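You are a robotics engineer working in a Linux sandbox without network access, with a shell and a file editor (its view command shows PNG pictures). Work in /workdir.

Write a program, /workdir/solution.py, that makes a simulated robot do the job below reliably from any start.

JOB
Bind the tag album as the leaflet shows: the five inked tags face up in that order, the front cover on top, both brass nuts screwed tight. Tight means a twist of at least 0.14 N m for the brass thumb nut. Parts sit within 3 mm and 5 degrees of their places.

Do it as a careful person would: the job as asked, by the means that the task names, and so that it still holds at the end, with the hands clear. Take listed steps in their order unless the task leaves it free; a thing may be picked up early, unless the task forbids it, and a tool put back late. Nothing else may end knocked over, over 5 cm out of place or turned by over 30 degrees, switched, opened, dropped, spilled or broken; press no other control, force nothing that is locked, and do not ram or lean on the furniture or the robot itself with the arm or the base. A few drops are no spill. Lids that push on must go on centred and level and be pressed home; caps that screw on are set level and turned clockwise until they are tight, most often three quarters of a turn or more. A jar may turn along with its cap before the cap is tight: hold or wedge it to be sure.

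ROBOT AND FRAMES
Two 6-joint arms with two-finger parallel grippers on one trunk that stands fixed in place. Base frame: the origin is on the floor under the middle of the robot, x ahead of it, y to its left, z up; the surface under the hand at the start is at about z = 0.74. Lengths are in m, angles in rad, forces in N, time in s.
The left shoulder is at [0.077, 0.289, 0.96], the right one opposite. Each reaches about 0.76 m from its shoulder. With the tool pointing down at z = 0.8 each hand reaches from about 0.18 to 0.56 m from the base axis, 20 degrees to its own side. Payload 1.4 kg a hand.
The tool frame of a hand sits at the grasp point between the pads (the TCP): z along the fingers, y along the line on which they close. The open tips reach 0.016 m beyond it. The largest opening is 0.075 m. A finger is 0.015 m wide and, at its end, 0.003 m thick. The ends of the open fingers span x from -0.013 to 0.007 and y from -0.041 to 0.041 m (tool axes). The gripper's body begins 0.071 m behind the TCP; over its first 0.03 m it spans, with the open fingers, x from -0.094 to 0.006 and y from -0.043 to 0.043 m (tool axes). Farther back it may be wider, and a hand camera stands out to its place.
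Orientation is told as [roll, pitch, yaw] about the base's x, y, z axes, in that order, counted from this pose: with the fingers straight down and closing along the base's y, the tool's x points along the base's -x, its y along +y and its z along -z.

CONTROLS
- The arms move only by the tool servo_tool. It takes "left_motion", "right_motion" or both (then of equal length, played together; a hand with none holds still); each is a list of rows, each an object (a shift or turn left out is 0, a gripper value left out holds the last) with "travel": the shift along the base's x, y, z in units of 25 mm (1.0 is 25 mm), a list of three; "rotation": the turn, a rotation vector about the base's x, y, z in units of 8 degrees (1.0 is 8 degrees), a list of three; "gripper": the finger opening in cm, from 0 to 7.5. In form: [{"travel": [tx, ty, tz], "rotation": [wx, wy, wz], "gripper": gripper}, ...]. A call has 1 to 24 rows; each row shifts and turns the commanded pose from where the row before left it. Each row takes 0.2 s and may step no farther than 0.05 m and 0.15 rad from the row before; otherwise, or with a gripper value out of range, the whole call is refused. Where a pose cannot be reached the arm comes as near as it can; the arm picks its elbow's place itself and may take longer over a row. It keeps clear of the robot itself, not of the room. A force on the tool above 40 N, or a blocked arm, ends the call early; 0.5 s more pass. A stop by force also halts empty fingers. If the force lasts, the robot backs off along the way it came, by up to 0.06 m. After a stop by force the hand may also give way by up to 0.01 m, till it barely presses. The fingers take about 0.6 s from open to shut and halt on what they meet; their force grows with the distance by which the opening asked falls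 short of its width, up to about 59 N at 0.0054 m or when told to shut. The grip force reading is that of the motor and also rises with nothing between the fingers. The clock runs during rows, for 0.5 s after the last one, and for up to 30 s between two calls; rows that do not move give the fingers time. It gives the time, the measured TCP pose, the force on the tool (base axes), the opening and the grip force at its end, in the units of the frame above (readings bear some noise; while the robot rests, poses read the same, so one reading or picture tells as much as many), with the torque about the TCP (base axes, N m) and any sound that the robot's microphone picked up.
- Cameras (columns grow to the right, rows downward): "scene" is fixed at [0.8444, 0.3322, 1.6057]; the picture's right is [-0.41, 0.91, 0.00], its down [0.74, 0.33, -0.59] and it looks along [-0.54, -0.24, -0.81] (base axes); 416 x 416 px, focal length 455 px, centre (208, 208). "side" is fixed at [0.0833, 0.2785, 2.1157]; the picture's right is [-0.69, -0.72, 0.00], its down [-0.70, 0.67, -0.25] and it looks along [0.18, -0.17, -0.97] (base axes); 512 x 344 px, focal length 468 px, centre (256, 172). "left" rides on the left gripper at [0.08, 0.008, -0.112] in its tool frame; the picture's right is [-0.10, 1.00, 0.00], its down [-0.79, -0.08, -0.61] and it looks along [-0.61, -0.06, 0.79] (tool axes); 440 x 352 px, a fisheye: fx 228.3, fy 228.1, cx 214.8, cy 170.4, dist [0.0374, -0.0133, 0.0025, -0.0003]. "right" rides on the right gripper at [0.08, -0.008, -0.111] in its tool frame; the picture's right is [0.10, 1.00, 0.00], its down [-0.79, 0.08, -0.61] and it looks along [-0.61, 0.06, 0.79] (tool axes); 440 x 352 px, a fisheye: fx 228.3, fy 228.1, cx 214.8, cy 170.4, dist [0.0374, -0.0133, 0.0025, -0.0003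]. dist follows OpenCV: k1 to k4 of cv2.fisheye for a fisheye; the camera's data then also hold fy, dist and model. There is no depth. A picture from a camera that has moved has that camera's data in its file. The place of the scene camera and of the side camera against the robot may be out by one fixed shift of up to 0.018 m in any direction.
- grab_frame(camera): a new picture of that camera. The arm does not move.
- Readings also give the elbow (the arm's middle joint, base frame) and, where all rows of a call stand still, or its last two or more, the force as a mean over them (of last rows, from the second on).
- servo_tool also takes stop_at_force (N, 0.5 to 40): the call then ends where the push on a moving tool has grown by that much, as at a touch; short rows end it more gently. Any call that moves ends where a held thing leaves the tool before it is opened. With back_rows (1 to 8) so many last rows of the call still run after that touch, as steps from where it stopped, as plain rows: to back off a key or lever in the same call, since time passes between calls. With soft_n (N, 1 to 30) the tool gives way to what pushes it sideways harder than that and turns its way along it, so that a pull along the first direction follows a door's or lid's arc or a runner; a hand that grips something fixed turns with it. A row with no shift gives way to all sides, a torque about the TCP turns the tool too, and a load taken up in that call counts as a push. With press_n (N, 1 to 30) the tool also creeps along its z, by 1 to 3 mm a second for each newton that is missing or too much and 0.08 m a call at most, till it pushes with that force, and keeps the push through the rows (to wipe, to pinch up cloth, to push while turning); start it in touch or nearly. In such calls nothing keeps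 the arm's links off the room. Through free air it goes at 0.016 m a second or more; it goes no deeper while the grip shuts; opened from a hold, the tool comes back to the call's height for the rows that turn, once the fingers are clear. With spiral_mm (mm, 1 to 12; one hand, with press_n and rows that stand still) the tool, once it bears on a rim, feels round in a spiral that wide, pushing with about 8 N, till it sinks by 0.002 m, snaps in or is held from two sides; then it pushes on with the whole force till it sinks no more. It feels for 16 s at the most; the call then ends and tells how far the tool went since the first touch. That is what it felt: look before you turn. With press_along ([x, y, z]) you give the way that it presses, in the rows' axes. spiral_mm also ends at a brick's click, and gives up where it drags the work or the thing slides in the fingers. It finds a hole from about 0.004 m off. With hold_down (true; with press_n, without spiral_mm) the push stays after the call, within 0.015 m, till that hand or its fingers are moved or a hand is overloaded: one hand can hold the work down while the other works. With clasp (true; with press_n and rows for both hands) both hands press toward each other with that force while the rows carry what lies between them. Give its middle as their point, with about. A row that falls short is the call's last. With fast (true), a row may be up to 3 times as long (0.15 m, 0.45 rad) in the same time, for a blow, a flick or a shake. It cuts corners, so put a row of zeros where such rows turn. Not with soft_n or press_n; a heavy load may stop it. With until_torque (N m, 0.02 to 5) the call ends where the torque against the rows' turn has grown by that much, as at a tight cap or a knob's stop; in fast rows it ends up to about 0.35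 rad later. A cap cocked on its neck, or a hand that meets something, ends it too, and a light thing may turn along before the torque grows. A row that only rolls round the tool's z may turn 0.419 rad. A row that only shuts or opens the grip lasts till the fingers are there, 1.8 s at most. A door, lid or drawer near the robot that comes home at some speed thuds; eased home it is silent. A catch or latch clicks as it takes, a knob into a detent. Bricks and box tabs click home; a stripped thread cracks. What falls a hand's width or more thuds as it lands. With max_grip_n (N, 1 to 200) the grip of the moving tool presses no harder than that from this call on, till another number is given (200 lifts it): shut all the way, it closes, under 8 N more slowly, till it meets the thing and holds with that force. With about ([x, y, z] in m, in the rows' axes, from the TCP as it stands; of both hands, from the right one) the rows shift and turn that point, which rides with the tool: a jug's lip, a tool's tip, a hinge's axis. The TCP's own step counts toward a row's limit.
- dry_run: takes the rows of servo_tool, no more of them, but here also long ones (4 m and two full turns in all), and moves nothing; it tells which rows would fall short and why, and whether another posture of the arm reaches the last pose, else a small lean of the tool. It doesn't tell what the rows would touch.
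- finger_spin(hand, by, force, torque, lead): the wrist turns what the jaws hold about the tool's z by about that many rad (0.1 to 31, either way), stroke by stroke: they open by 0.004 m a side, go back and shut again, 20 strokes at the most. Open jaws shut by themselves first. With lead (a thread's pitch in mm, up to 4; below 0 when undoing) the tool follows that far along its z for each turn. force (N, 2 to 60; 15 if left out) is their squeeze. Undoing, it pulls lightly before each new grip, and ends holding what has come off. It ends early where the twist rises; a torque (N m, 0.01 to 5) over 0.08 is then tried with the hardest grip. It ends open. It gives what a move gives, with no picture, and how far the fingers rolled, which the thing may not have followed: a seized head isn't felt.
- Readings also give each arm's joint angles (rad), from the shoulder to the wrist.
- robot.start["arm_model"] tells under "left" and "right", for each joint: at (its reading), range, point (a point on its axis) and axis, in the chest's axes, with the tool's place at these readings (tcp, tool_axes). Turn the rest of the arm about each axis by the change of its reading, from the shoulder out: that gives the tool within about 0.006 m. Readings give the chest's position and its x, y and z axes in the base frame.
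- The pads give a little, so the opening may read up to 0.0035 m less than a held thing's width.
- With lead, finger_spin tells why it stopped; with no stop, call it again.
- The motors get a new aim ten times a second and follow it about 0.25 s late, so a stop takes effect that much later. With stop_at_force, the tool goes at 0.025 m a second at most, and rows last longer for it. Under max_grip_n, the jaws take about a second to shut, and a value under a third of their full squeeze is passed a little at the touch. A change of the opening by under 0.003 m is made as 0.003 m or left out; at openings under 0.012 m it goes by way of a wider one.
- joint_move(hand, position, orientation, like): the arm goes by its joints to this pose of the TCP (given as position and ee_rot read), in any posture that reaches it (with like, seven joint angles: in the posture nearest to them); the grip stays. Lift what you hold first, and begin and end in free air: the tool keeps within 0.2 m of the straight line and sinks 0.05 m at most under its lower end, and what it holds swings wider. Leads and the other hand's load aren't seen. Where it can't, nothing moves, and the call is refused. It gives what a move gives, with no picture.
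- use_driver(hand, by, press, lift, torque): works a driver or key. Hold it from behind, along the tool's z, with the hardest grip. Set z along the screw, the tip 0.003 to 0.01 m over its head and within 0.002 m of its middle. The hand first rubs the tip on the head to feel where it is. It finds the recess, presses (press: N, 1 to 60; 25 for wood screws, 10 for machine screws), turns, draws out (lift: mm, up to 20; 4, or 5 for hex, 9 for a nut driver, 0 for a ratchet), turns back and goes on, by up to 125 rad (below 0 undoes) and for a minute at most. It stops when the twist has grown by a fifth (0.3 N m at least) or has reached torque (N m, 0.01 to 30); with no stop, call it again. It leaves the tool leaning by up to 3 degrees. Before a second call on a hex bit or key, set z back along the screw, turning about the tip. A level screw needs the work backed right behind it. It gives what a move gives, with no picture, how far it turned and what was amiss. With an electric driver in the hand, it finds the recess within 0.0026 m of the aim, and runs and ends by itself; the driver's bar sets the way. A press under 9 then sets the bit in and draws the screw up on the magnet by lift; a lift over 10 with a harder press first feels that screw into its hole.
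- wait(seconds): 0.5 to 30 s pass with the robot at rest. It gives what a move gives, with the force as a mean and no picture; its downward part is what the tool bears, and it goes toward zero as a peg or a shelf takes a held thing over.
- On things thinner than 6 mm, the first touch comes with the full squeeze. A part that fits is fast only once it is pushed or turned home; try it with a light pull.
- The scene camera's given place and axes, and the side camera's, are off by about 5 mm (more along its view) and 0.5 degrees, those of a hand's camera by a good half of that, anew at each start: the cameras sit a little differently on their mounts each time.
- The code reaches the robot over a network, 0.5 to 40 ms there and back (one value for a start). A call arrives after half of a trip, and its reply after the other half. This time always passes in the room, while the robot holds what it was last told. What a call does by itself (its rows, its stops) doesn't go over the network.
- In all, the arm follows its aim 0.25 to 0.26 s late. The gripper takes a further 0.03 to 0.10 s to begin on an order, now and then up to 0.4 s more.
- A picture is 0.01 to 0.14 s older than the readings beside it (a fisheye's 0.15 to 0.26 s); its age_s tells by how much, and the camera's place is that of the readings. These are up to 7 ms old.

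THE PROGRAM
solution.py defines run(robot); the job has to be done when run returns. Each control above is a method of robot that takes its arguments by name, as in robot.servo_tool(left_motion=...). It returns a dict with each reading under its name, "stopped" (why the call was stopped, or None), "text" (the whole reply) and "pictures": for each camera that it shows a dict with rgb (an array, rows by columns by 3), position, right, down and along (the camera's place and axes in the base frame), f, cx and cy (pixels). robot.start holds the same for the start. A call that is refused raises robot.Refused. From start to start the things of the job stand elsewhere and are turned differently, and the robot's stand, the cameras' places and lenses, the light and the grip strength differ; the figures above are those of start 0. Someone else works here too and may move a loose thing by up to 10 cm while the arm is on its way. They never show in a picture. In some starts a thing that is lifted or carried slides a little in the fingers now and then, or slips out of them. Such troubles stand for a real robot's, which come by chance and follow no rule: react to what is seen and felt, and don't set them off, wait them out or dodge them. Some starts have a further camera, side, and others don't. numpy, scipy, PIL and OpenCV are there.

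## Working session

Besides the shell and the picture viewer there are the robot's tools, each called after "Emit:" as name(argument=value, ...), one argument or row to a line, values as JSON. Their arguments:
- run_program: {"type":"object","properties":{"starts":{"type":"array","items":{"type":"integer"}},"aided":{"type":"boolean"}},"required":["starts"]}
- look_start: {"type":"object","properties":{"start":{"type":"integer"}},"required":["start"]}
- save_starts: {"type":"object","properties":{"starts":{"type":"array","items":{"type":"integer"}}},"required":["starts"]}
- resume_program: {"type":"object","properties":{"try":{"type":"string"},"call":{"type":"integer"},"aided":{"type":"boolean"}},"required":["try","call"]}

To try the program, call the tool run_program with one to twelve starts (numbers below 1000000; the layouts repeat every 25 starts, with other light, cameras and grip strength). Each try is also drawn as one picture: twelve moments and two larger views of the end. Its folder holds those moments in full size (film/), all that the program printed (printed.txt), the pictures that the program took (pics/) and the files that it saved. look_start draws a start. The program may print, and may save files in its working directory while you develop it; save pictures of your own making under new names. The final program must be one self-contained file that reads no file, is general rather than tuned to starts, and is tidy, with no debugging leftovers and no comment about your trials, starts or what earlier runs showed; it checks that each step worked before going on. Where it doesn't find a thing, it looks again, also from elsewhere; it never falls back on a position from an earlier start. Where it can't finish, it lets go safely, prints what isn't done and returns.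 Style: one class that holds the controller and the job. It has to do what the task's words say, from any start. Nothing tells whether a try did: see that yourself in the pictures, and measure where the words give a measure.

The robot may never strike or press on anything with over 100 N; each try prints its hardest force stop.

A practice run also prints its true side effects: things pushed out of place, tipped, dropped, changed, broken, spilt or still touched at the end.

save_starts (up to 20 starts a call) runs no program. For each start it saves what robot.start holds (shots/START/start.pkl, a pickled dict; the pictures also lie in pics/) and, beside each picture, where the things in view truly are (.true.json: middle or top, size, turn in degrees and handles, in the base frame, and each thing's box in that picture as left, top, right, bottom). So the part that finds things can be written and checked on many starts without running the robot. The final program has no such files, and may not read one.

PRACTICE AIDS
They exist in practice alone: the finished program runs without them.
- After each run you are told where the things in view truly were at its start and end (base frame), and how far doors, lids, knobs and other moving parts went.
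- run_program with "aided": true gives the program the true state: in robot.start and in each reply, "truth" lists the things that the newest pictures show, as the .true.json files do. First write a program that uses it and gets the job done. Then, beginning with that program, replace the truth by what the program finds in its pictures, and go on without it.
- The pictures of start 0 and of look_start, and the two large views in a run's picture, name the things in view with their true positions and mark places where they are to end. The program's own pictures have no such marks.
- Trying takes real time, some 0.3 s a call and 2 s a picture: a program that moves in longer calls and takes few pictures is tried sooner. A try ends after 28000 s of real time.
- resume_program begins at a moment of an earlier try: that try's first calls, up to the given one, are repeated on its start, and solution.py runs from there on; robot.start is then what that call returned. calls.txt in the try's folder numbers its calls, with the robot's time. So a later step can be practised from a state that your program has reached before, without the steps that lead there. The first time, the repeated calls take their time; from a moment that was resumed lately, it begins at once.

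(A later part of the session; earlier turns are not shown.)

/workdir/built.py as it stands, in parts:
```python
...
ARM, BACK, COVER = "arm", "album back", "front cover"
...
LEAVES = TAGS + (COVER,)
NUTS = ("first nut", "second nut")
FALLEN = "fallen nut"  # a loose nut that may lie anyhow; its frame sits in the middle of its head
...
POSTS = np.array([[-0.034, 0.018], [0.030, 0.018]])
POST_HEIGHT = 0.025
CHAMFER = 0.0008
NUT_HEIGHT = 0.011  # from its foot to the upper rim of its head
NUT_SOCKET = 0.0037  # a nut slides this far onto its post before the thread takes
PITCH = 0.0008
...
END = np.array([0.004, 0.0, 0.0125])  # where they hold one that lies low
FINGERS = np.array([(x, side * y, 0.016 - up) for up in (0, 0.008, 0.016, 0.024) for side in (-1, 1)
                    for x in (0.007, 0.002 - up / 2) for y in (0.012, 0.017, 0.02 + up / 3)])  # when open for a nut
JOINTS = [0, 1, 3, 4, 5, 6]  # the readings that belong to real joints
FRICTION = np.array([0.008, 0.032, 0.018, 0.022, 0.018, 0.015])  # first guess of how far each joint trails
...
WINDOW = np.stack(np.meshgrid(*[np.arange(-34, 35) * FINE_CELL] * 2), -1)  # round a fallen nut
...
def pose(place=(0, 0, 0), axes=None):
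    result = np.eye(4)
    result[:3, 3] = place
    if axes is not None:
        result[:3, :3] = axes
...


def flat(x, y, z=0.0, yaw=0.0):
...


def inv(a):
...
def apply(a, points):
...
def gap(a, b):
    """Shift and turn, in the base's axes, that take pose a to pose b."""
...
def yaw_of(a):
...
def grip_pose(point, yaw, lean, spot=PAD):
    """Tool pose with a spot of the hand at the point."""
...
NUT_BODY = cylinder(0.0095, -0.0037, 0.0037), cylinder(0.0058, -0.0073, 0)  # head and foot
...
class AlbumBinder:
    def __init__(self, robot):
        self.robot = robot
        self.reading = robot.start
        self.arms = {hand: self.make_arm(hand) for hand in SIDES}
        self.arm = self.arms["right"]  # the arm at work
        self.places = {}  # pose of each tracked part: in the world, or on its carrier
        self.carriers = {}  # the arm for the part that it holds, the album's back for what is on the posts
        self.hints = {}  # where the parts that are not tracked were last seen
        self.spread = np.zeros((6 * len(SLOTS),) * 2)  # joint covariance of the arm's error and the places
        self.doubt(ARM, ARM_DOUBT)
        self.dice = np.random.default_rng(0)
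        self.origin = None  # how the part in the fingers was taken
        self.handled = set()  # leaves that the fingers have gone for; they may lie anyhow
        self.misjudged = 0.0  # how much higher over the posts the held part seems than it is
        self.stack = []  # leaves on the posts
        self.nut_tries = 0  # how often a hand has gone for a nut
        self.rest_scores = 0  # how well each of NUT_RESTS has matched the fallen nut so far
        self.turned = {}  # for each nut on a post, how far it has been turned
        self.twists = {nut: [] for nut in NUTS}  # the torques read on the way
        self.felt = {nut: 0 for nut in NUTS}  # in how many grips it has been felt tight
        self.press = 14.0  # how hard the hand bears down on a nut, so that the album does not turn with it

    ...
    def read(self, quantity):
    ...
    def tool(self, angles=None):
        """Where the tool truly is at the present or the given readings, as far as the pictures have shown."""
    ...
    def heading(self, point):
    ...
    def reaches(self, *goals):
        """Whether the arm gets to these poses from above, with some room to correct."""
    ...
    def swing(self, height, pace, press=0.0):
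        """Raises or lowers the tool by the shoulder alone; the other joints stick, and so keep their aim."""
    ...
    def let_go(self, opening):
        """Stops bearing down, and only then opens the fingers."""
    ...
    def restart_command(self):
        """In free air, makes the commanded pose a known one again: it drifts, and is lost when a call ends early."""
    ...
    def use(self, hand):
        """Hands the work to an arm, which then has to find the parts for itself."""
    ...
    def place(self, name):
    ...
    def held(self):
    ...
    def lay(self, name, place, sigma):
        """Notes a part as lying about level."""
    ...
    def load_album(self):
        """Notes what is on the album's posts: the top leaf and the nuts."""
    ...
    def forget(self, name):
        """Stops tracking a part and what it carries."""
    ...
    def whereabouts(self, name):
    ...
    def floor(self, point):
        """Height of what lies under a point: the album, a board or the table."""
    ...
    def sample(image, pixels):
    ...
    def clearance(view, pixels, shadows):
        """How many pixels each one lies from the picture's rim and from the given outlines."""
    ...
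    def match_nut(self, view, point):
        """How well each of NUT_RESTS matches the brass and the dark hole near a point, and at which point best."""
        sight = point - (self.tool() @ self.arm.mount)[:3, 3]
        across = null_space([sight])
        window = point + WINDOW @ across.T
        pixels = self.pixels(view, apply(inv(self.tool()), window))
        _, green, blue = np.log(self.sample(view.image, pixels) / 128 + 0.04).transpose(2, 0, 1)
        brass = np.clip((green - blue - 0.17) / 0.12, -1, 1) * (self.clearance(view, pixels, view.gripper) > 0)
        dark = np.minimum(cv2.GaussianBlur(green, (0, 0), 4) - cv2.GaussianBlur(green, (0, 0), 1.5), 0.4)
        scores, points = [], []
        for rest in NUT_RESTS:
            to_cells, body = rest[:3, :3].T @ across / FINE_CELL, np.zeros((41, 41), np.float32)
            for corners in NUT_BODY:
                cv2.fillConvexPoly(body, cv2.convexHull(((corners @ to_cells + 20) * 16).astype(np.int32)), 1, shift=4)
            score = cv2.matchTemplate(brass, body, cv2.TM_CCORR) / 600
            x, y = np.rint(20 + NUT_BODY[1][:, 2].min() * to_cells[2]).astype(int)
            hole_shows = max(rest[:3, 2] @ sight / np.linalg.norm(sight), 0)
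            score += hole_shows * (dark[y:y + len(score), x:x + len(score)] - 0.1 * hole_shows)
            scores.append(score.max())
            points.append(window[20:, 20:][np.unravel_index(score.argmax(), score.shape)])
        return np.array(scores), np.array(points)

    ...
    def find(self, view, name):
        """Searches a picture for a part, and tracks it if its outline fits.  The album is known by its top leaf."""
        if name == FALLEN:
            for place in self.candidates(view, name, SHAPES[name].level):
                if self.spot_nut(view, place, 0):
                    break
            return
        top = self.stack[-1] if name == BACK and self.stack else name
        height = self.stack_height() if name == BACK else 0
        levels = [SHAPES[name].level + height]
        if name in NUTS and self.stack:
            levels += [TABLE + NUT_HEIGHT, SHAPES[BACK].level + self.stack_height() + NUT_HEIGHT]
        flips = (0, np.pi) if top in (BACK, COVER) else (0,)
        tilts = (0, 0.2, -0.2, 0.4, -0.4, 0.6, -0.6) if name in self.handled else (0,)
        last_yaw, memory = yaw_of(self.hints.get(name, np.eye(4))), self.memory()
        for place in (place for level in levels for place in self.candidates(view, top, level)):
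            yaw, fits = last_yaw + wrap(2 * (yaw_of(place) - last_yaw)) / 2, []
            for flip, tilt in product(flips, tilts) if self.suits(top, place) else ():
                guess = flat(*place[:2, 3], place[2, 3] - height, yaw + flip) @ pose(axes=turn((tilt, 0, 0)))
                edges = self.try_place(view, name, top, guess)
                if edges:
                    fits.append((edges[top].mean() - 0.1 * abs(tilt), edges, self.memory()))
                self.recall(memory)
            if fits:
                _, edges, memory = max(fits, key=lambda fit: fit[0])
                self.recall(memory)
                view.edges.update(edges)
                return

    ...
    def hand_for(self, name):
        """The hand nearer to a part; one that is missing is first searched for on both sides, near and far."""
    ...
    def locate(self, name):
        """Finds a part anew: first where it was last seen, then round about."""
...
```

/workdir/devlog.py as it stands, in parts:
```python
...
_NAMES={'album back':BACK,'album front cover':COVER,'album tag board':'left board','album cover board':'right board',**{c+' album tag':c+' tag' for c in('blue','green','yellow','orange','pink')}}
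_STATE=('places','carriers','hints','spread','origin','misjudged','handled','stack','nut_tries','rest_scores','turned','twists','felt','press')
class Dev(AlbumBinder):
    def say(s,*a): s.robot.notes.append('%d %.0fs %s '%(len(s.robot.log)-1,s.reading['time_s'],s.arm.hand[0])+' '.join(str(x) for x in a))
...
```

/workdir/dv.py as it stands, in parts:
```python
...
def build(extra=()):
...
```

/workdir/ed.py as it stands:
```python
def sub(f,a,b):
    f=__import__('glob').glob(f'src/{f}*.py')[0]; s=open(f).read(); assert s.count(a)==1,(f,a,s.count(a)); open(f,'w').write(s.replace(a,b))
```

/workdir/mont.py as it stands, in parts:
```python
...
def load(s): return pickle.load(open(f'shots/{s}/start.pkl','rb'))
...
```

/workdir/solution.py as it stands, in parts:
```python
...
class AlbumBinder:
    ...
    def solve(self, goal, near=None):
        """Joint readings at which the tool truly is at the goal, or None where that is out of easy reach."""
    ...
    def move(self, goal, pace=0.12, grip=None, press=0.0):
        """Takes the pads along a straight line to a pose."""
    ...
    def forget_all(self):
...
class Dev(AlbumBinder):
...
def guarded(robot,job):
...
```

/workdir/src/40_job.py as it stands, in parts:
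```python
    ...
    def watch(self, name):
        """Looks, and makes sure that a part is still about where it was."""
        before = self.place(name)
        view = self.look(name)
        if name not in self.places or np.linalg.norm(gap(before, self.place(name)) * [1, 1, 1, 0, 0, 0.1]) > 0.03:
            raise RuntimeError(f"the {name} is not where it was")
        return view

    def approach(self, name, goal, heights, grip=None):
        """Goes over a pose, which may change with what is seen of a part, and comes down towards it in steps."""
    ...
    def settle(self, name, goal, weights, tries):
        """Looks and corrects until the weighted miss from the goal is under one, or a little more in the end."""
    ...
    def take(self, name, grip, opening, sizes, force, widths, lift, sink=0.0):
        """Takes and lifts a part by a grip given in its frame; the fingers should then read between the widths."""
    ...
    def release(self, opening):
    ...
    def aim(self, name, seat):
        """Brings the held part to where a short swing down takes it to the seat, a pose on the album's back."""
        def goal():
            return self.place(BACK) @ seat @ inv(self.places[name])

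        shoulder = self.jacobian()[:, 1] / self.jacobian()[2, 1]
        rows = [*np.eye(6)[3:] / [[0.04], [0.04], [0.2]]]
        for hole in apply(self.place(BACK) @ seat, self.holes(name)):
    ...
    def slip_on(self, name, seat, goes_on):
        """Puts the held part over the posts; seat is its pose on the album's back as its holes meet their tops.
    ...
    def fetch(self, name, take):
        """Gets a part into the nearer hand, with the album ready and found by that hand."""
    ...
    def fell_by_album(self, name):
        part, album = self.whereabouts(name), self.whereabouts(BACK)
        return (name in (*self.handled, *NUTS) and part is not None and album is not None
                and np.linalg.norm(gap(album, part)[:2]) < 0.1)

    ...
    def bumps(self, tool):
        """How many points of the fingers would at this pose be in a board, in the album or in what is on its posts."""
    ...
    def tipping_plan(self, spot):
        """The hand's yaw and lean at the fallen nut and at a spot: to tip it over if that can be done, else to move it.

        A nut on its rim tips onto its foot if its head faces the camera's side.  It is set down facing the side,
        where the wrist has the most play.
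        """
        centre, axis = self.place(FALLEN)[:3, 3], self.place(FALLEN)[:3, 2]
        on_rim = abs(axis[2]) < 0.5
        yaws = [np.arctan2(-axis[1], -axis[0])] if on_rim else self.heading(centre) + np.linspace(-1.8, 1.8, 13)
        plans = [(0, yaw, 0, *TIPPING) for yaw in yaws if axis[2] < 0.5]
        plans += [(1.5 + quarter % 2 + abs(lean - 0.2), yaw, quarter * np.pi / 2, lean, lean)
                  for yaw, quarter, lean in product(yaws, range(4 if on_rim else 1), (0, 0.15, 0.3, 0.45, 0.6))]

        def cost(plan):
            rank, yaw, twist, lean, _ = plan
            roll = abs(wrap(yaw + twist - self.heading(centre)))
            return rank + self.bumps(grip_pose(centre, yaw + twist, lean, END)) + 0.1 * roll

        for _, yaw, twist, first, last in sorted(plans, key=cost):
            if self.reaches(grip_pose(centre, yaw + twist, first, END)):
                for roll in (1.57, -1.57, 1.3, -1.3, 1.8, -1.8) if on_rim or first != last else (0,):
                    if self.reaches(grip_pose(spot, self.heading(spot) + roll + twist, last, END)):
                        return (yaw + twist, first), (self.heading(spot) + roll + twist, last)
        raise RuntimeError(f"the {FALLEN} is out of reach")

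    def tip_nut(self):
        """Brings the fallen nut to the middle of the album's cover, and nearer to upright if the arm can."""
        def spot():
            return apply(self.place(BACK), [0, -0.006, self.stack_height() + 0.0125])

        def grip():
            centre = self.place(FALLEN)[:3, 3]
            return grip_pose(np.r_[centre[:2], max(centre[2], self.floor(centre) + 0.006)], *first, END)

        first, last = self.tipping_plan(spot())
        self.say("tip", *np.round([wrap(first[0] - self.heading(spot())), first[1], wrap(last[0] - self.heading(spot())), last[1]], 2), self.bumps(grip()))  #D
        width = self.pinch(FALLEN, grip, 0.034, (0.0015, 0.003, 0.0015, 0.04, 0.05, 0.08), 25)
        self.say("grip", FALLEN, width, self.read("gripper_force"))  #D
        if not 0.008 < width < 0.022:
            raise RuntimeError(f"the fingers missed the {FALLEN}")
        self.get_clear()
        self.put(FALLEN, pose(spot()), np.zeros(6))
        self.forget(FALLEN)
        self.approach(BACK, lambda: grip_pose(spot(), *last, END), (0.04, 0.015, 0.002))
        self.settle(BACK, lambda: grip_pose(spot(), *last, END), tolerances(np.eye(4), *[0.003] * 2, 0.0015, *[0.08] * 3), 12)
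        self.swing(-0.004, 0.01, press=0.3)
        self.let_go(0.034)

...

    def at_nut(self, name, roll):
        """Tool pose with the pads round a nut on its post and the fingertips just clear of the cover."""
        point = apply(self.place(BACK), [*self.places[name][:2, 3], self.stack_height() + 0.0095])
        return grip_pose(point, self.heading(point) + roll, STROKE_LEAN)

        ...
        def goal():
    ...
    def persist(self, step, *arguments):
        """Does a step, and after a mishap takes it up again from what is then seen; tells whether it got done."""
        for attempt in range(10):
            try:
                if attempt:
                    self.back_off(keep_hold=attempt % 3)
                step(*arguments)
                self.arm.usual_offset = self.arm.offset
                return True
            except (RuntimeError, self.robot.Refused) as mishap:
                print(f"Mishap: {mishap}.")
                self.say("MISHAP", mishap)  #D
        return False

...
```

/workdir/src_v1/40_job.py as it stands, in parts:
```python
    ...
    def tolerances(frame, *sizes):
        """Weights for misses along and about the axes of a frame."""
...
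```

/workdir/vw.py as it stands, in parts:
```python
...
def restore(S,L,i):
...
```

View /workdir/v/a.png

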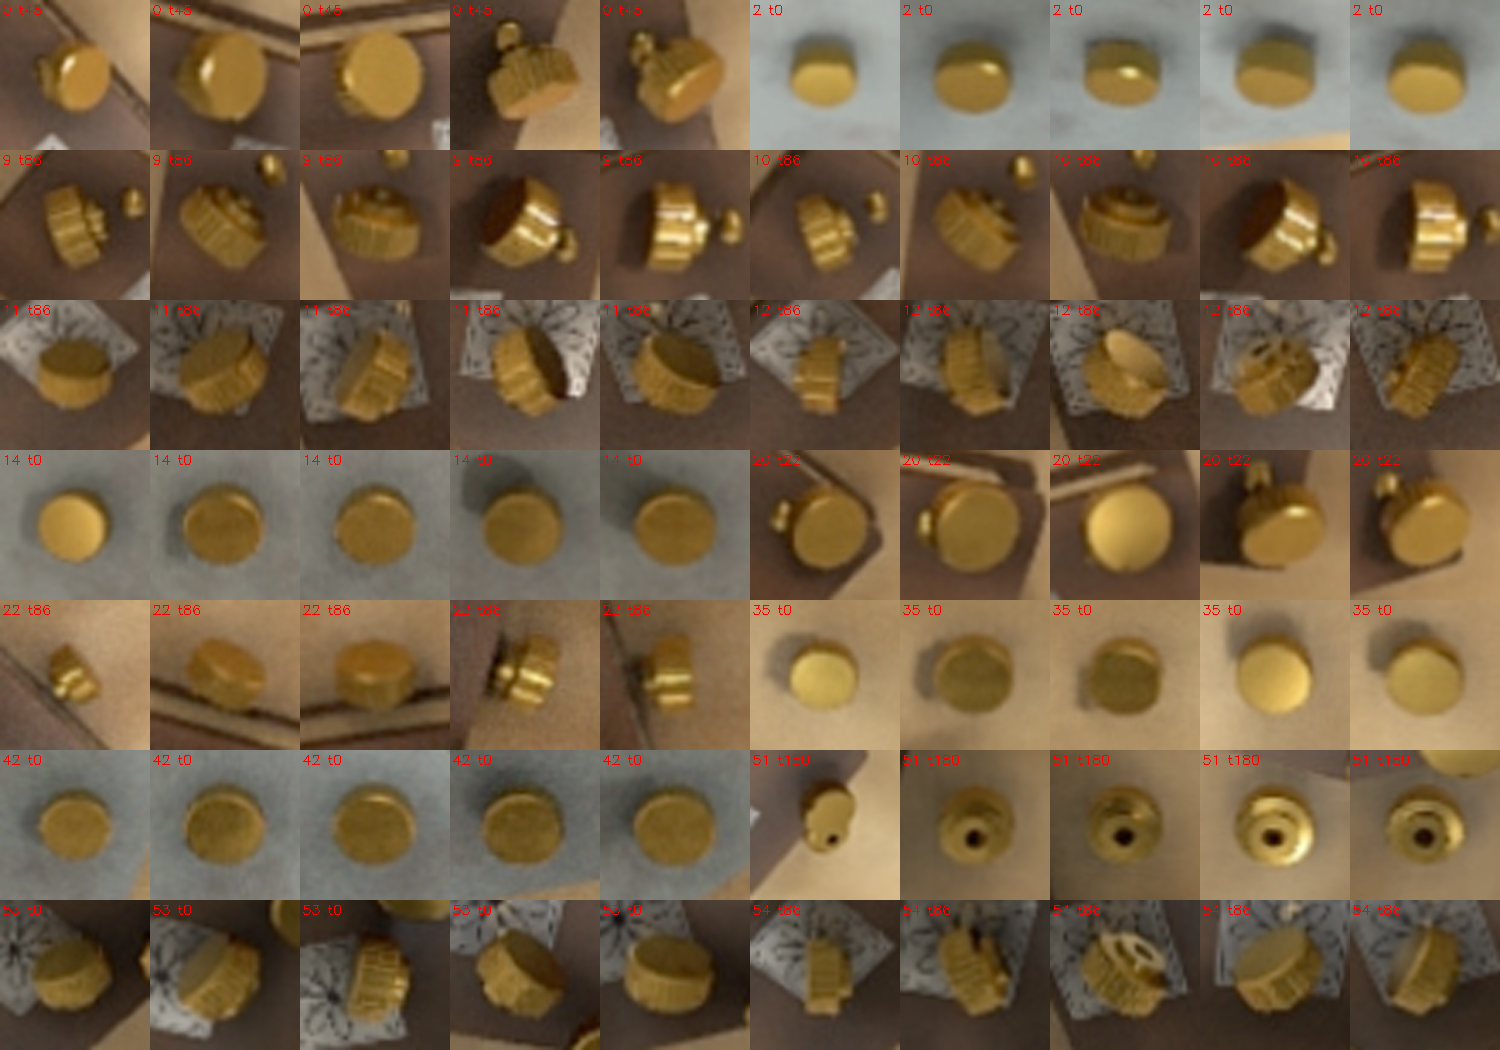

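```bash
cd /workdir && export OMP_NUM_THREADS=1 && cat > w3.py <<'E'
from vw import *
from scipy.linalg import null_space
S=build(); G=pickle.load(open('w1.pkl','rb')); logs={}; D=[]
for k,(d,r,views) in enumerate(G):
    if d not in logs: logs={d:pickle.load(open(d+'/log.pkl','rb'))}
    L=logs[d]; one=[]
    for i,t in views:
        b,v,m=restore(S,L,i); point=b.place(S.FALLEN)[:3,3]
        sight=point-(b.tool()@b.arm.mount)[:3,3]; across=null_space([sight]); window=point+S.WINDOW@across.T
        pixels=b.pixels(v,S.apply(S.inv(b.tool()),window))
        one.append((b.sample(v.image,pixels),b.clearance(v,pixels,v.gripper)>0,sight,across))
    T=[t for j in range(i,i-25,-1) for t in L[j][2].get('truth',[]) if 'nut' in t['name']]
    last={}
    for t in T: last.setdefault(tuple(np.round(np.array(t['centre'][:2])/0.008)),t)
    t=min(last.values(),key=lambda t:np.linalg.norm(np.array(t['centre'])-point))
    D.append((k,t['tilt'],t['centre'],point,one))
pickle.dump(D,open('w3.pkl','wb'))
E
python w3.py; cat > w4.py <<'E'
from vw import *
S=build(); D=pickle.load(open('w3.pkl','rb'))
def scores(one,mode):
    rgb,free,sight,across=one
    red,green,blue=np.log(rgb/128+0.04).transpose(2,0,1); c=green-blue
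    if mode==0: brass=np.clip((c-0.17)/0.12,-1,1)
    elif mode in(1,2):
        k=np.ones((7,7) if mode==1 else (9,9),np.uint8); hi,lo=cv2.dilate(c,k),cv2.erode(c,k)
        brass=np.clip((c-np.where(hi>0.3,np.minimum(0.17,lo+0.25),0.17))/0.12,-1,1)
    elif mode==3:
        lo=cv2.erode(cv2.GaussianBlur(c,(0,0),1),np.ones((9,9),np.uint8)); hi=cv2.dilate(c,np.ones((7,7),np.uint8))
        brass=np.clip((c-np.maximum(0.17+0.7*np.minimum(lo,0),0.47-hi*1.5))/0.12,-1,1)
    elif mode==4:
        base=np.median(c)
        brass=np.clip((c-(0.2+0.5*base))/0.12,-1,1)
    brass=(brass*free).astype(np.float32)
    dark=np.minimum(cv2.GaussianBlur(green,(0,0),4)-cv2.GaussianBlur(green,(0,0),1.5),0.4); out=[]
    for rest in S.NUT_RESTS:
        to_cells,body=rest[:3,:3].T@across/S.FINE_CELL,np.zeros((41,41),np.float32)
        for corners in S.NUT_BODY: cv2.fillConvexPoly(body,cv2.convexHull(((corners@to_cells+20)*16).astype(np.int32)),1,shift=4)
        score=cv2.matchTemplate(brass,body,cv2.TM_CCORR)/600
        x,y=np.rint(20+S.NUT_BODY[1][:,2].min()*to_cells[2]).astype(int)
        h=max(rest[:3,2]@sight/np.linalg.norm(sight),0)
        score+=h*(dark[y:y+len(score),x:x+len(score)]-0.1*h); out.append(score.max())
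    return np.array(out)
seen=set()
for k,tilt,c,p,one in D:
    key=(tilt,tuple(np.round(np.array(c)/0.003)))
    if key in seen: continue
    seen.add(key); s=''
    for mode in range(5):
        a=[scores(o,mode) for o in one]; t=np.sum(a,0); cl=np.array([t[0],t[1],t[2:].max()]); true=0 if tilt<50 else 1 if tilt>150 else 2
        s+=' | %2d %5.2f %.2f'%(t.argmax(),cl[true]-np.delete(cl,true).max(),min(x[t.argmax()] for x in a))
    print('%2d t%3d z%.3f'%(k,tilt,c[2]),s, ' base %.2f'%np.median(np.log(one[0][0][...,1]/128+.04)-np.log(one[0][0][...,2]/128+.04)))
E
python w4.py
```

```text
 0 t 45 z0.771  |  0  0.54 0.90 |  0  0.55 0.92 |  0  0.55 0.93 |  0  0.55 0.94 |  0  0.55 0.87  base -0.07
 1 t  0 z0.768  |  0  0.24 0.75 |  0  0.34 1.01 |  0  0.34 1.02 |  0  0.34 0.99 |  0  0.34 0.81  base -0.17
 2 t  0 z0.754  |  9 -0.21 0.43 |  0  0.05 0.83 |  0  0.06 0.83 |  0  0.02 0.78 |  9 -0.09 0.63  base -0.39
 4 t  0 z0.768  |  0  0.10 0.72 |  0  0.39 0.96 |  0  0.39 0.97 |  0  0.38 0.93 |  0  0.23 0.78  base -0.19
 5 t  0 z0.774  |  0  0.39 1.08 |  0  0.39 1.11 |  0  0.39 1.11 |  0  0.39 1.12 |  0  0.39 1.10  base -0.09
 6 t  0 z0.774  |  0  0.44 1.09 |  0  0.44 1.11 |  0  0.43 1.11 |  0  0.43 1.11 |  0  0.44 1.09  base -0.08
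 7 t  0 z0.774  |  0  0.36 1.07 |  0  0.37 1.12 |  0  0.37 1.12 |  0  0.36 1.12 |  0  0.36 1.09  base -0.10
 8 t  0 z0.774  |  0  0.45 1.08 |  0  0.45 1.12 |  0  0.44 1.12 |  0  0.44 1.12 |  0  0.45 1.08  base -0.08
 9 t 86 z0.772  | 12  0.08 0.41 |  0 -0.16 0.56 |  0 -0.22 0.60 |  0 -0.22 0.56 | 12  0.08 0.43  base -0.05
11 t 86 z0.772  | 11  0.54 0.59 | 11  0.01 0.72 |  0 -0.07 0.78 | 11  0.04 0.74 | 11  0.42 0.60  base -0.19
12 t 86 z0.772  | 17  1.11 0.55 | 17  0.65 0.69 | 17  0.52 0.70 | 17  0.71 0.69 | 17  1.06 0.60  base -0.17
13 t 11 z0.772  |  0  0.36 0.89 |  0  0.46 1.07 |  0  0.46 1.08 |  0  0.46 1.06 |  0  0.46 0.90  base -0.15
14 t  0 z0.754  | 21 -0.12 0.74 |  0  0.36 1.04 |  0  0.36 1.06 |  0  0.36 1.01 |  0  0.36 0.90  base -0.39
15 t 73 z0.782  | 17  0.82 0.59 | 17  0.39 0.67 | 17  0.27 0.69 | 17  0.43 0.68 | 17  0.76 0.63  base -0.15
16 t  0 z0.768  |  0  0.46 0.94 |  0  0.46 1.08 |  0  0.46 1.10 |  0  0.46 1.09 |  0  0.46 1.02  base -0.13
20 t 22 z0.770  |  0  0.42 1.06 |  0  0.41 1.08 |  0  0.41 1.08 |  0  0.41 1.07 |  0  0.42 1.03  base 0.00
21 t 21 z0.771  |  0  0.37 0.93 |  0  0.39 1.08 |  0  0.39 1.09 |  0  0.40 1.07 |  0  0.40 0.92  base -0.19
22 t 86 z0.750  | 13  0.26 0.62 | 13  0.20 0.63 | 13  0.17 0.64 | 13  0.12 0.66 | 13  0.48 0.62  base -0.05
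25 t  0 z0.768  |  0  0.24 0.80 |  0  0.47 1.02 |  0  0.47 1.03 |  0  0.47 1.00 |  0  0.36 0.85  base -0.16
27 t  0 z0.768  |  0  0.42 0.83 |  0  0.41 1.03 |  0  0.41 1.05 |  0  0.42 1.04 |  0  0.42 0.91  base -0.18
28 t  0 z0.774  |  0  0.29 1.10 |  0  0.29 1.12 |  0  0.29 1.12 |  0  0.29 1.12 |  0  0.29 1.10  base -0.00
31 t  0 z0.774  |  0  0.32 1.09 |  0  0.31 1.10 |  0  0.31 1.10 |  0  0.31 1.10 |  0  0.32 1.08  base -0.01
34 t  0 z0.774  |  0  0.28 0.95 |  0  0.28 1.00 |  0  0.27 1.01 |  0  0.28 1.01 |  0  0.28 0.94  base -0.05
35 t  0 z0.746  |  0  0.43 1.05 |  0  0.43 1.06 |  0  0.43 1.06 |  0  0.43 1.08 |  0  0.43 1.02  base -0.01
37 t  0 z0.774  |  0  0.39 1.08 |  0  0.38 1.10 |  0  0.38 1.10 |  0  0.38 1.10 |  0  0.39 1.07  base -0.05
38 t  0 z0.774  |  0  0.41 1.07 |  0  0.40 1.11 |  0  0.40 1.11 |  0  0.40 1.12 |  0  0.41 1.07  base -0.05
39 t  0 z0.774  |  0  0.44 1.09 |  0  0.40 1.10 |  0  0.38 1.11 |  0  0.39 1.11 |  0  0.43 1.09  base -0.05
40 t  0 z0.774  |  0  0.43 1.09 |  0  0.41 1.10 |  0  0.40 1.10 |  0  0.41 1.10 |  0  0.43 1.08  base -0.05
41 t  0 z0.774  |  0  0.37 1.08 |  0  0.36 1.10 |  0  0.36 1.11 |  0  0.37 1.10 |  0  0.38 1.06  base -0.02
42 t  0 z0.754  | 21 -0.13 0.73 |  0  0.36 1.05 |  0  0.36 1.06 |  0  0.36 1.02 |  0  0.30 0.90  base -0.32
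43 t 86 z0.772  | 17  0.77 0.55 | 17  0.31 0.66 | 17  0.18 0.69 | 17  0.32 0.68 | 17  0.72 0.62  base -0.18
44 t  0 z0.774  |  0  0.41 1.10 |  0  0.41 1.11 |  0  0.41 1.12 |  0  0.41 1.11 |  0  0.41 1.09  base -0.02
48 t  0 z0.768  |  0  0.39 0.90 |  0  0.36 1.00 |  0  0.36 1.02 |  0  0.36 1.01 |  0  0.39 0.95  base -0.17
49 t  0 z0.768  |  0  0.47 0.71 |  0  0.42 0.98 |  0  0.42 1.01 |  0  0.43 0.99 |  0  0.47 0.95  base -0.25
50 t 41 z0.771  |  0  0.38 0.98 |  0  0.39 1.03 |  0  0.38 1.03 |  0  0.38 1.04 |  0  0.38 0.97  base -0.03
51 t180 z0.746  |  1  1.26 1.18 |  1  1.27 1.21 |  1  1.28 1.23 |  1  1.29 1.24 |  1  1.24 1.17  base -0.03
53 t  0 z0.774  | 24 -0.33 0.63 |  0  0.10 0.61 |  0  0.18 0.63 |  0  0.08 0.59 | 24 -0.32 0.65  base -0.01
54 t 86 z0.772  |  5  0.86 0.55 |  5  0.35 0.67 |  5  0.22 0.70 |  5  0.40 0.69 |  5  0.82 0.55  base -0.15
55 t  0 z0.768  |  0  0.46 0.97 |  0  0.45 1.06 |  0  0.43 1.08 |  0  0.45 1.07 |  0  0.46 1.00  base -0.11
```

```bash
cd /workdir && export OMP_NUM_THREADS=1 && cat > w5.py <<'E'
from vw import *
S=build(); G=pickle.load(open('w1.pkl','rb')); logs={}
for k,(d,r,views) in enumerate(G):
    if d not in logs: logs={d:pickle.load(open(d+'/log.pkl','rb'))}
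    L=logs[d]; out=[]
    for i,t in views:
        b,v,m=restore(S,L,i)
        out.append(np.linalg.norm(S.apply(S.inv(b.whereabouts(S.BACK)),b.place(S.FALLEN)[:3,3])[:2]-S.POSTS,axis=1).min()*1000)
    if min(out)<16: print(k,t['tilt'],t['centre'][2],np.round(out,1),S.BACK in b.places)
E
python w5.py
```

```text
0 45 0.771 [9.6 9.8 9.3 8.1 8.5] True
5 0 0.774 [2.4 2.6 2.8 2.6 2.3] True
6 0 0.774 [2.5 2.5 1.9 2.5 2.3] True
7 0 0.774 [1.8 1.8 3.1 2.7 1.9] True
8 0 0.774 [2.3 2.4 1.9 3.  2.5] True
9 86 0.772 [15.2 15.8 15.3 12.8 13.8] True
10 86 0.772 [14.9 15.4 15.5 16.1 16.4] True
20 22 0.77 [10.9 11.3 10.7 10.7 10.9] True
28 0 0.774 [2.5 2.1 2.2 1.9 2.4] True
29 0 0.774 [2.2 2.6 4.9 2.6 2.6] True
30 0 0.774 [1.8 0.4 2.4 2.3 2.4] True
31 0 0.774 [1.8 2.2 2.9 2.7 2.9] True
32 0 0.774 [1.6 3.3 3.6 2.5 2.4] True
33 0 0.774 [0.9 1.1 1.5 2.6 2.8] True
34 0 0.774 [1.1 3.  2.8 2.8 3.2] True
37 0 0.774 [2.8 3.  2.3 4.  2.7] True
38 0 0.774 [3.  3.2 2.9 4.  2.9] True
39 0 0.774 [2.4 3.  3.5 3.1 2.4] True
40 0 0.774 [3.  3.1 3.1 4.3 2.7] True
41 0 0.774 [1.9 2.8 2.1 2.9 2.7] True
44 0 0.774 [2.7 2.6 3.2 3.2 2.9] True
46 0 0.774 [3.4 2.3 2.1 2.9 3.6] True
```

```bash
cd /workdir && export OMP_NUM_THREADS=1 && sed -n '/^382 /,/^393 /p' runs/045_start5/notes.txt | cut -c1-150; sed -n '/^644 /,/^684 /p' runs/045_start2/notes.txt | cut -c1-150 | grep -v signs; sed -n '/^348 /,/^365 /p' runs/045_start3/notes.txt | cut -c1-150;  python vw.py 045_start2 654-670 -b 100,60,340,220 -s 1.5 -c 4
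```

```text
382 474s r tip -1.45 0.6 1.57 -0.7 0
385 481s r spot 17 16 0.93 [373.3 -54.3 772.1] True
387 483s r spot 17 17 0.99 [373.8 -52.9 772.1] True
389 485s r spot 17 6 1.02 [371.2 -50.7 772.1] True
389 485s r settle 0 2.86 [-4.3  1.4  1.   2.1  3.8 -0.3]
391 487s r spot 17 6 0.98 [354.1 -37.9 772.1] True
391 487s r settle 1 14.54 [-17.6  13.1   0.3  15.    8.5  -5.6]
393 489s r spot 17 7 1.11 [342.2 -29.8 772.1] True
644 817s r refit album back 69 69 77
644 817s r spot 0 0 0.98 [394.9 -13.2 769.9] True
644 817s r rests 0 [0, -47, -94, -101, -101, -107, -106, -102, -90, -76, -73, -83, -88, -111, -104, -104, -101, -95, -93, -91, -85, -75, -69, -69, -76
646 820s r try second nut 0.71 24 0.71 0.0
650 826s r try right board 0.35 31 1.0 0.0
652 829s r refit album back 61 61 75
652 829s r try second nut 0.66 24 0.54 0.0
654 832s r try second nut 0.64 16 0.81 0.0
655 833s r nut grip 0.25
659 838s r refit second nut 15 21 24
661 840s r refit second nut 11 16 24
661 840s r settle 0 3.32 [ 0.6  3.6 -4.  -1.  -1.5  3.7]
663 842s r settle 1 2.37 [ -0.2   2.5  -3.   10.5 -13.8  -2. ]
665 844s r settle 2 2.97 [  0.3   3.   -3.7  10.1 -13.2  -1.9]
667 846s r settle 3 3.25 [ 0.7  3.3 -4.   7.  -9.  -1.7]
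669 848s r settle 4 3.46 [ 0.9  3.4 -4.2  3.3 -3.2 -2.2]
671 849s r settle 5 3.53 [ 1.   3.4 -4.3  4.  -2.3 -3.2]
673 851s r settle 6 3.55 [ 1.   3.3 -4.4  4.1 -2.  -3.9]
675 853s r settle 7 3.63 [ 1.1  3.3 -4.5  4.3 -2.7 -4.4]
677 855s r settle 8 3.72 [ 1.1  3.4 -4.5  4.2 -3.2 -4.7]
679 857s r settle 9 3.78 [ 1.2  3.5 -4.6  4.8 -2.9 -4.6]
681 858s r settle 10 3.84 [ 1.3  3.5 -4.7  3.6 -4.  -5.2]
683 860s r settle 11 3.9 [ 1.4  3.5 -4.7  4.4 -3.6 -6. ]
684 862s r MISHAP the hand does not come to rest at the second nut
348 419s l tip -1.08 0.6 1.57 -0.7 0
351 426s l spot 13 13 1.03 [386.2  55.4 749.5] True
353 428s l spot 13 23 1.11 [387.8  55.3 749.5] True
355 430s l spot 13 23 1.1 [388.4  56.6 749.5] True
355 430s l settle 0 7.48 [  3.8  -0.5 -11.   13.2 -27.2  -7.1]
357 432s l spot 13 23 1.08 [388.4  56.6 749.5] True
357 432s l settle 1 7.3 [  3.5  -0.4 -10.7  16.8 -26.8  -1.6]
359 434s l spot 13 23 1.08 [388.4  56.6 749.5] True
359 434s l settle 2 7.2 [  3.4  -0.6 -10.6  22.6 -27.    3.4]
361 436s l spot 13 22 1.08 [388.4  56.6 749.5] True
361 436s l settle 3 7.14 [  3.4  -0.7 -10.5  28.7 -28.9   5.1]
363 438s l spot 13 23 1.08 [388.4  56.6 749.5] True
363 438s l settle 4 7.2 [  3.4  -0.8 -10.6  25.3 -28.6   5.8]
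365 440s l spot 23 23 1.2 [392.7  50.1 749.5] True
```

View /workdir/v/a.png

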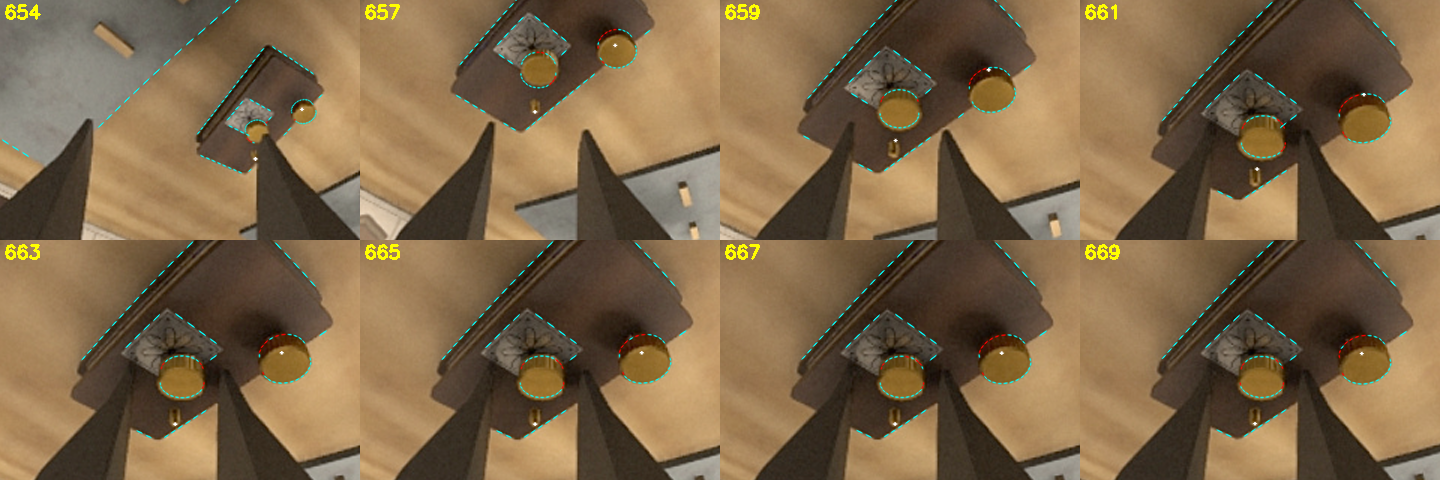

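```bash
cd /workdir && export OMP_NUM_THREADS=1 && cp -r src src_v10 && python - <<'E'
from ed import sub
sub('00','''FINGERS = np.array([(x, side * y, 0.016 - up) for up in (0, 0.008, 0.016, 0.024) for side in (-1, 1)
                    for x in (0.007, 0.002 - up / 2) for y in (0.012, 0.017, 0.02 + up / 3)])  # when open for a nut
''','''FINGERS = np.array([(x, side * y, 0.016 - up) for up in np.arange(9) * 0.006 for side in (-1, 1)
                    for x in (0.007, 0.002 - 1.2 * up) for y in (0.012, 0.017, 0.02 + up / 3)])  # when open for a nut
''')
sub('00','''        self.handled = set()  # leaves that the fingers have gone for; they may lie anyhow
''','''        self.handled = set()  # loose parts that the fingers have been at; they may lie anyhow
        self.mishaps = 0  # how many there have been in the present step
''')
sub('00','''        self.nut_tries = 0  # how often a hand has gone for a nut
''','')
sub('30','''        _, green, blue = np.log(self.sample(view.image, pixels) / 128 + 0.04).transpose(2, 0, 1)
        brass = np.clip((green - blue - 0.17) / 0.12, -1, 1) * (self.clearance(view, pixels, view.gripper) > 0)
''','''        _, green, blue = np.log(self.sample(view.image, pixels) / 128 + 0.04).transpose(2, 0, 1)
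        yellow = green - blue - np.median(green - blue) / 2
        brass = np.clip((yellow - 0.2) / 0.12, -1, 1) * (self.clearance(view, pixels, view.gripper) > 0)
''')
sub('30','''if name in self.handled else (0,)
''','''if name in self.handled and name in LEAVES else (0,)
''')
sub('40','''        if name not in self.places or np.linalg.norm(gap(before, self.place(name)) * [1, 1, 1, 0, 0, 0.1]) > 0.03:
''','''        weights = [1, 1, 1, 0, 0, 0.1 * (name != FALLEN)]
        if name not in self.places or np.linalg.norm(weights * gap(before, self.place(name))) > 0.03:
''')
sub('40','''        return (name in (*self.handled, *NUTS) and part is not None and album is not None
''','''        return (name in self.handled and part is not None and album is not None
''')
sub('40','''                for roll in (1.57, -1.57, 1.3, -1.3, 1.8, -1.8) if on_rim or first != last else (0,):
                    if self.reaches(grip_pose(spot, self.heading(spot) + roll + twist, last, END)):
                        return (yaw + twist, first), (self.heading(spot) + roll + twist, last)
''','''                for roll in (-1.57, 1.57, -1.3, 1.3, -1.8, 1.8, -1.0, 1.0):
                    there = grip_pose(spot, self.heading(spot) + roll + twist, last, END)
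                    if not self.bumps(there) and self.reaches(there):
                        return (yaw + twist, first), (self.heading(spot) + roll + twist, last)
''')
s=open('src/40_job.py').read()
a=s.index("        self.approach(BACK, lambda: grip_pose(spot(), *last, END)"); b=s.index("    def at_nut(")
s=s[:a]+'''        self.approach(BACK, goal, (0.04, 0.015, 0.002))
        self.settle(BACK, goal, tolerances(np.eye(4), 0.003, 0.003, 0.0015, 0.08, 0.08, 0.08), 12)
        self.swing(-0.004, 0.01, press=0.3)
        self.let_go(0.034)

    def study_nut(self):
        """Finds the fallen nut and the album, and looks from several sides how the nut rests."""
        self.hand_for(BACK)
        self.use(self.hand_for(FALLEN))
        self.locate(BACK)
        self.locate(FALLEN)
        for roll in (-0.5, -1.0, 1.0, 0.5):
            if self.sight(*self.place(FALLEN)[:2, 3], 0.21, roll):
                self.watch(FALLEN)
        self.say("rests", self.rest_scores.argmax(), np.round(100 * (self.rest_scores - self.rest_scores.max())).astype(int).tolist())  #D
        self.restart_command()
        return self.place(FALLEN)[:3, 3], self.place(FALLEN)[2, 2] > 0.5

    def recover_nut(self, name):
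        """Sees to a nut that may have fallen until the hand holds it upright or it is found sitting on a post."""
        self.forget(name)
        if name in self.hints:
            self.hints[FALLEN] = self.hints.pop(name)
        for _ in range(6):
            centre, upright = self.study_nut()
            top = np.r_[centre[:2], self.floor(centre) + NUT_HEIGHT]
            offsets = np.linalg.norm(apply(inv(self.whereabouts(BACK)), centre)[:2] - POSTS, axis=1)
            owner = NUTS[offsets.argmin()]
            seated = offsets.min() < 0.006 and owner not in self.turned
            if upright and (seated or self.nut_grip(name, top)):
                break
            self.tip_nut()
        else:
            raise RuntimeError(f"the {name} does not get onto its foot")
        self.forget(FALLEN)
        del self.hints[FALLEN]
        if seated:
            self.say("seated", owner, offsets.min())  #D
            self.forget(owner)
            if owner in self.hints:  # it is on the other nut's post, so the two change roles
                self.hints[name] = self.hints.pop(owner)
            self.handled.discard(name)
            self.turned[owner], self.mishaps = 0.0, 0
        else:
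            self.lay(name, pose(top), 0.003)
            self.take_nut(name)

    def nut_grip(self, name, top):
        """The hand's yaw and lean at an upright nut, such that it can also hold the nut over its post; or None."""
        post = apply(self.whereabouts(BACK), [*POSTS[NUTS.index(name)], POST_HEIGHT + NUT_HEIGHT])
        for roll, lean in product((0, 0.5, -0.5, 1.0, -1.0), (0.25, 0.35, 0.45, 0.55, 0.62, 0.15)):
            here = grip_pose(top - NUT_WAIST, self.heading(top) + roll, lean)
            if self.reaches(here, grip_pose(post - NUT_WAIST, self.heading(post), lean)) and not self.bumps(here):
                self.say("nut grip", roll, lean)  #D
                return self.heading(top) + roll, lean
        return None

    def take_nut(self, name):
        top = self.place(name)[:3, 3]
        grip = self.nut_grip(name, top)
        if not grip:
            raise RuntimeError(f"the {name} is out of reach")
        self.lay(name, flat(*top, grip[0]), 0.003)
        sizes = (0.0015, 0.003, 0.0015, 0.03, 0.05, 0.2)
        self.take(name, grip_pose(-NUT_WAIST, 0, grip[1]), 0.038, sizes, 25, (0.0175, 0.021), 0.04)
        self.handled.add(name)

    def add_nut(self, name):
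        if not self.held() and (name in self.handled or self.mishaps > 2):
            self.recover_nut(name)
        if name not in self.turned:
            self.fetch(name, self.take_nut)
            top = [*POSTS[NUTS.index(name)], POST_HEIGHT - CHAMFER + NUT_HEIGHT]
            yaw = self.heading(apply(self.place(BACK), top)) - yaw_of(self.place(BACK))
            self.slip_on(name, flat(*top, yaw), self.nut_goes_on)
            self.release(0.045)
            self.turned[name] = 0.0
        self.load_album()

'''+s[b:]
open('src/40_job.py','w').write(s)
sub('40','''        first, last = self.tipping_plan(spot())
''','''        def goal():
            return grip_pose(spot(), *last, END)

        first, last = self.tipping_plan(spot())
''')
sub('40','''            try:
                if attempt:
                    self.back_off''','''            self.mishaps = attempt
            try:
                if attempt:
                    self.back_off''')
sub('40',"self.turned[owner], self.mishaps = 0.0, 0","self.turned[owner] = 0.0")
sub('00','''NUT_SOCKET =''','''NUT_WAIST = np.array([0, 0, 0.0035])  # the middle of its head is this far under its top
NUT_SOCKET =''')
E
sed -i "s/'nut_tries'/'mishaps'/" devlog.py; grep -n "load_album\|self.turned" src/*.py | cut -c1-140
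```

```text
src/00_head.py:231:        self.turned = {}  # for each nut on a post, how far it has been turned
src/20_see.py:44:    def load_album(self):
src/20_see.py:50:        for name, angle in self.turned.items():
src/20_see.py:309:                self.load_album()
src/30_find.py:81:            self.load_album()
src/30_find.py:173:        loose = [BACK] + [name for name in (*LEAVES, *nuts) if name not in (*self.stack, *self.turned)
src/40_job.py:373:            self.load_album()
src/40_job.py:381:        self.load_album()
src/40_job.py:389:            inside |= (np.hypot(*offsets.T[:2]) < (0.011 if name in self.turned else 0.005)) & (offsets[:, 2] < 0)
src/40_job.py:467:            seated = offsets.min() < 0.006 and owner not in self.turned
src/40_job.py:481:            self.turned[owner] = 0.0
src/40_job.py:509:        if name not in self.turned:
src/40_job.py:515:            self.turned[name] = 0.0
src/40_job.py:516:        self.load_album()
src/40_job.py:536:        if width < 0.0175 and self.turned[name] < 2 * np.pi:
src/40_job.py:537:            del self.turned[name]
src/40_job.py:545:        centre, start, album = apply(self.at_nut(name, 0), PAD), self.turned[name], yaw_of(self.place(BACK))
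src/40_job.py:551:            rising, near = extra.mean() > 0.045 or extra[-1] > 0.09, self.turned[name] > seat - 4
src/40_job.py:556:            self.turned[name] = start + STROKE - roll - along
src/40_job.py:565:            self.turned[name] = start + STROKE - roll - along
src/40_job.py:566:            self.say("turn", round(self.turned[name], 2), round(twists[-1], 3), round(np.median(twists), 3), "along", roun
src/40_job.py:575:        if name not in self.turned:
src/40_job.py:587:        self.load_album()
```

```bash
cd /workdir && export OMP_NUM_THREADS=1 && python - <<'E'
from ed import sub
sub('40','''            self.turned[name] = 0.0
        self.load_album()
''','''            self.turned[name] = 0.0
            self.load_album()
''')
sub('40','''            self.forget(owner)
            if owner in self.hints:''','''            self.forget_all()
            if owner in self.hints:''')
E
cat > exp24.py <<'E'

class Dropper(Dev):
    plan=None
    def take(s,name,*a):
        s.count=None
        Dev.take(s,name,*a)
        if s.plan.get(name):
            s.count=s.plan[name].pop()
            if s.count==0:
                s.count=None; p=s.tool()[:3,3]; q=s.whereabouts(BACK)[:3,3]; u=s.rng.uniform(0,1)
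                for _ in range(30):
                    x=np.r_[(p+(q-p)*u)[:2]+s.rng.normal(0,.015,2),s.rng.uniform(.81,.84)]
                    g=grip_pose(x,s.heading(x)+s.rng.uniform(-1,1),s.rng.uniform(.3,.9))
                    if s.solve(g) is not None: s.move(g); break
                s.drop()
    def drop(s):
        n=s.held(); s.say('DROP',n,s.tool()[:3,3]*1000); s.handled.add(n)
        Dev.send(s,[s.arm.command]*3,min(.075,s.read('width')+.008)); Dev.send(s,[s.arm.command]*3,0.0)
        s.forget(n); raise RuntimeError('dropped '+n)
    def send(s,commands,grip=None,**o):
        if s.held() and getattr(s,'count',None) is not None and grip is None:
            s.count-=1
            if s.count<0:
                s.count=None; k=max(1,int(len(commands)*s.rng.uniform(.2,1)))
                Dev.send(s,commands[:k]); s.drop()
        Dev.send(s,commands,grip,**o)
    def release(s,o):
        s.count=None; Dev.release(s,o)
    def put_nut(s,n):
        if n not in s.turned: s.add_nut(n)
    def steps(s):
        yield s.use,'left'
        for h in('right','left'): yield s.survey,h
        for n in LEAVES: yield s.add_leaf,n
        for n in NUTS: yield s.put_nut,n
def run(robot):
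    def job(p):
        b=Dropper(p); b.rng=np.random.default_rng(int(1e4*sum(np.abs(p.start['left_joint angles']))))
        b.plan={n:[int(b.rng.integers(1,5)),0,0] for n in NUTS}
        b.run()
    guarded(robot,job)
E
python mk.py exp24.py && python -c "import ast;ast.parse(open('solution.py').read())"
```

```text
(no output)
```

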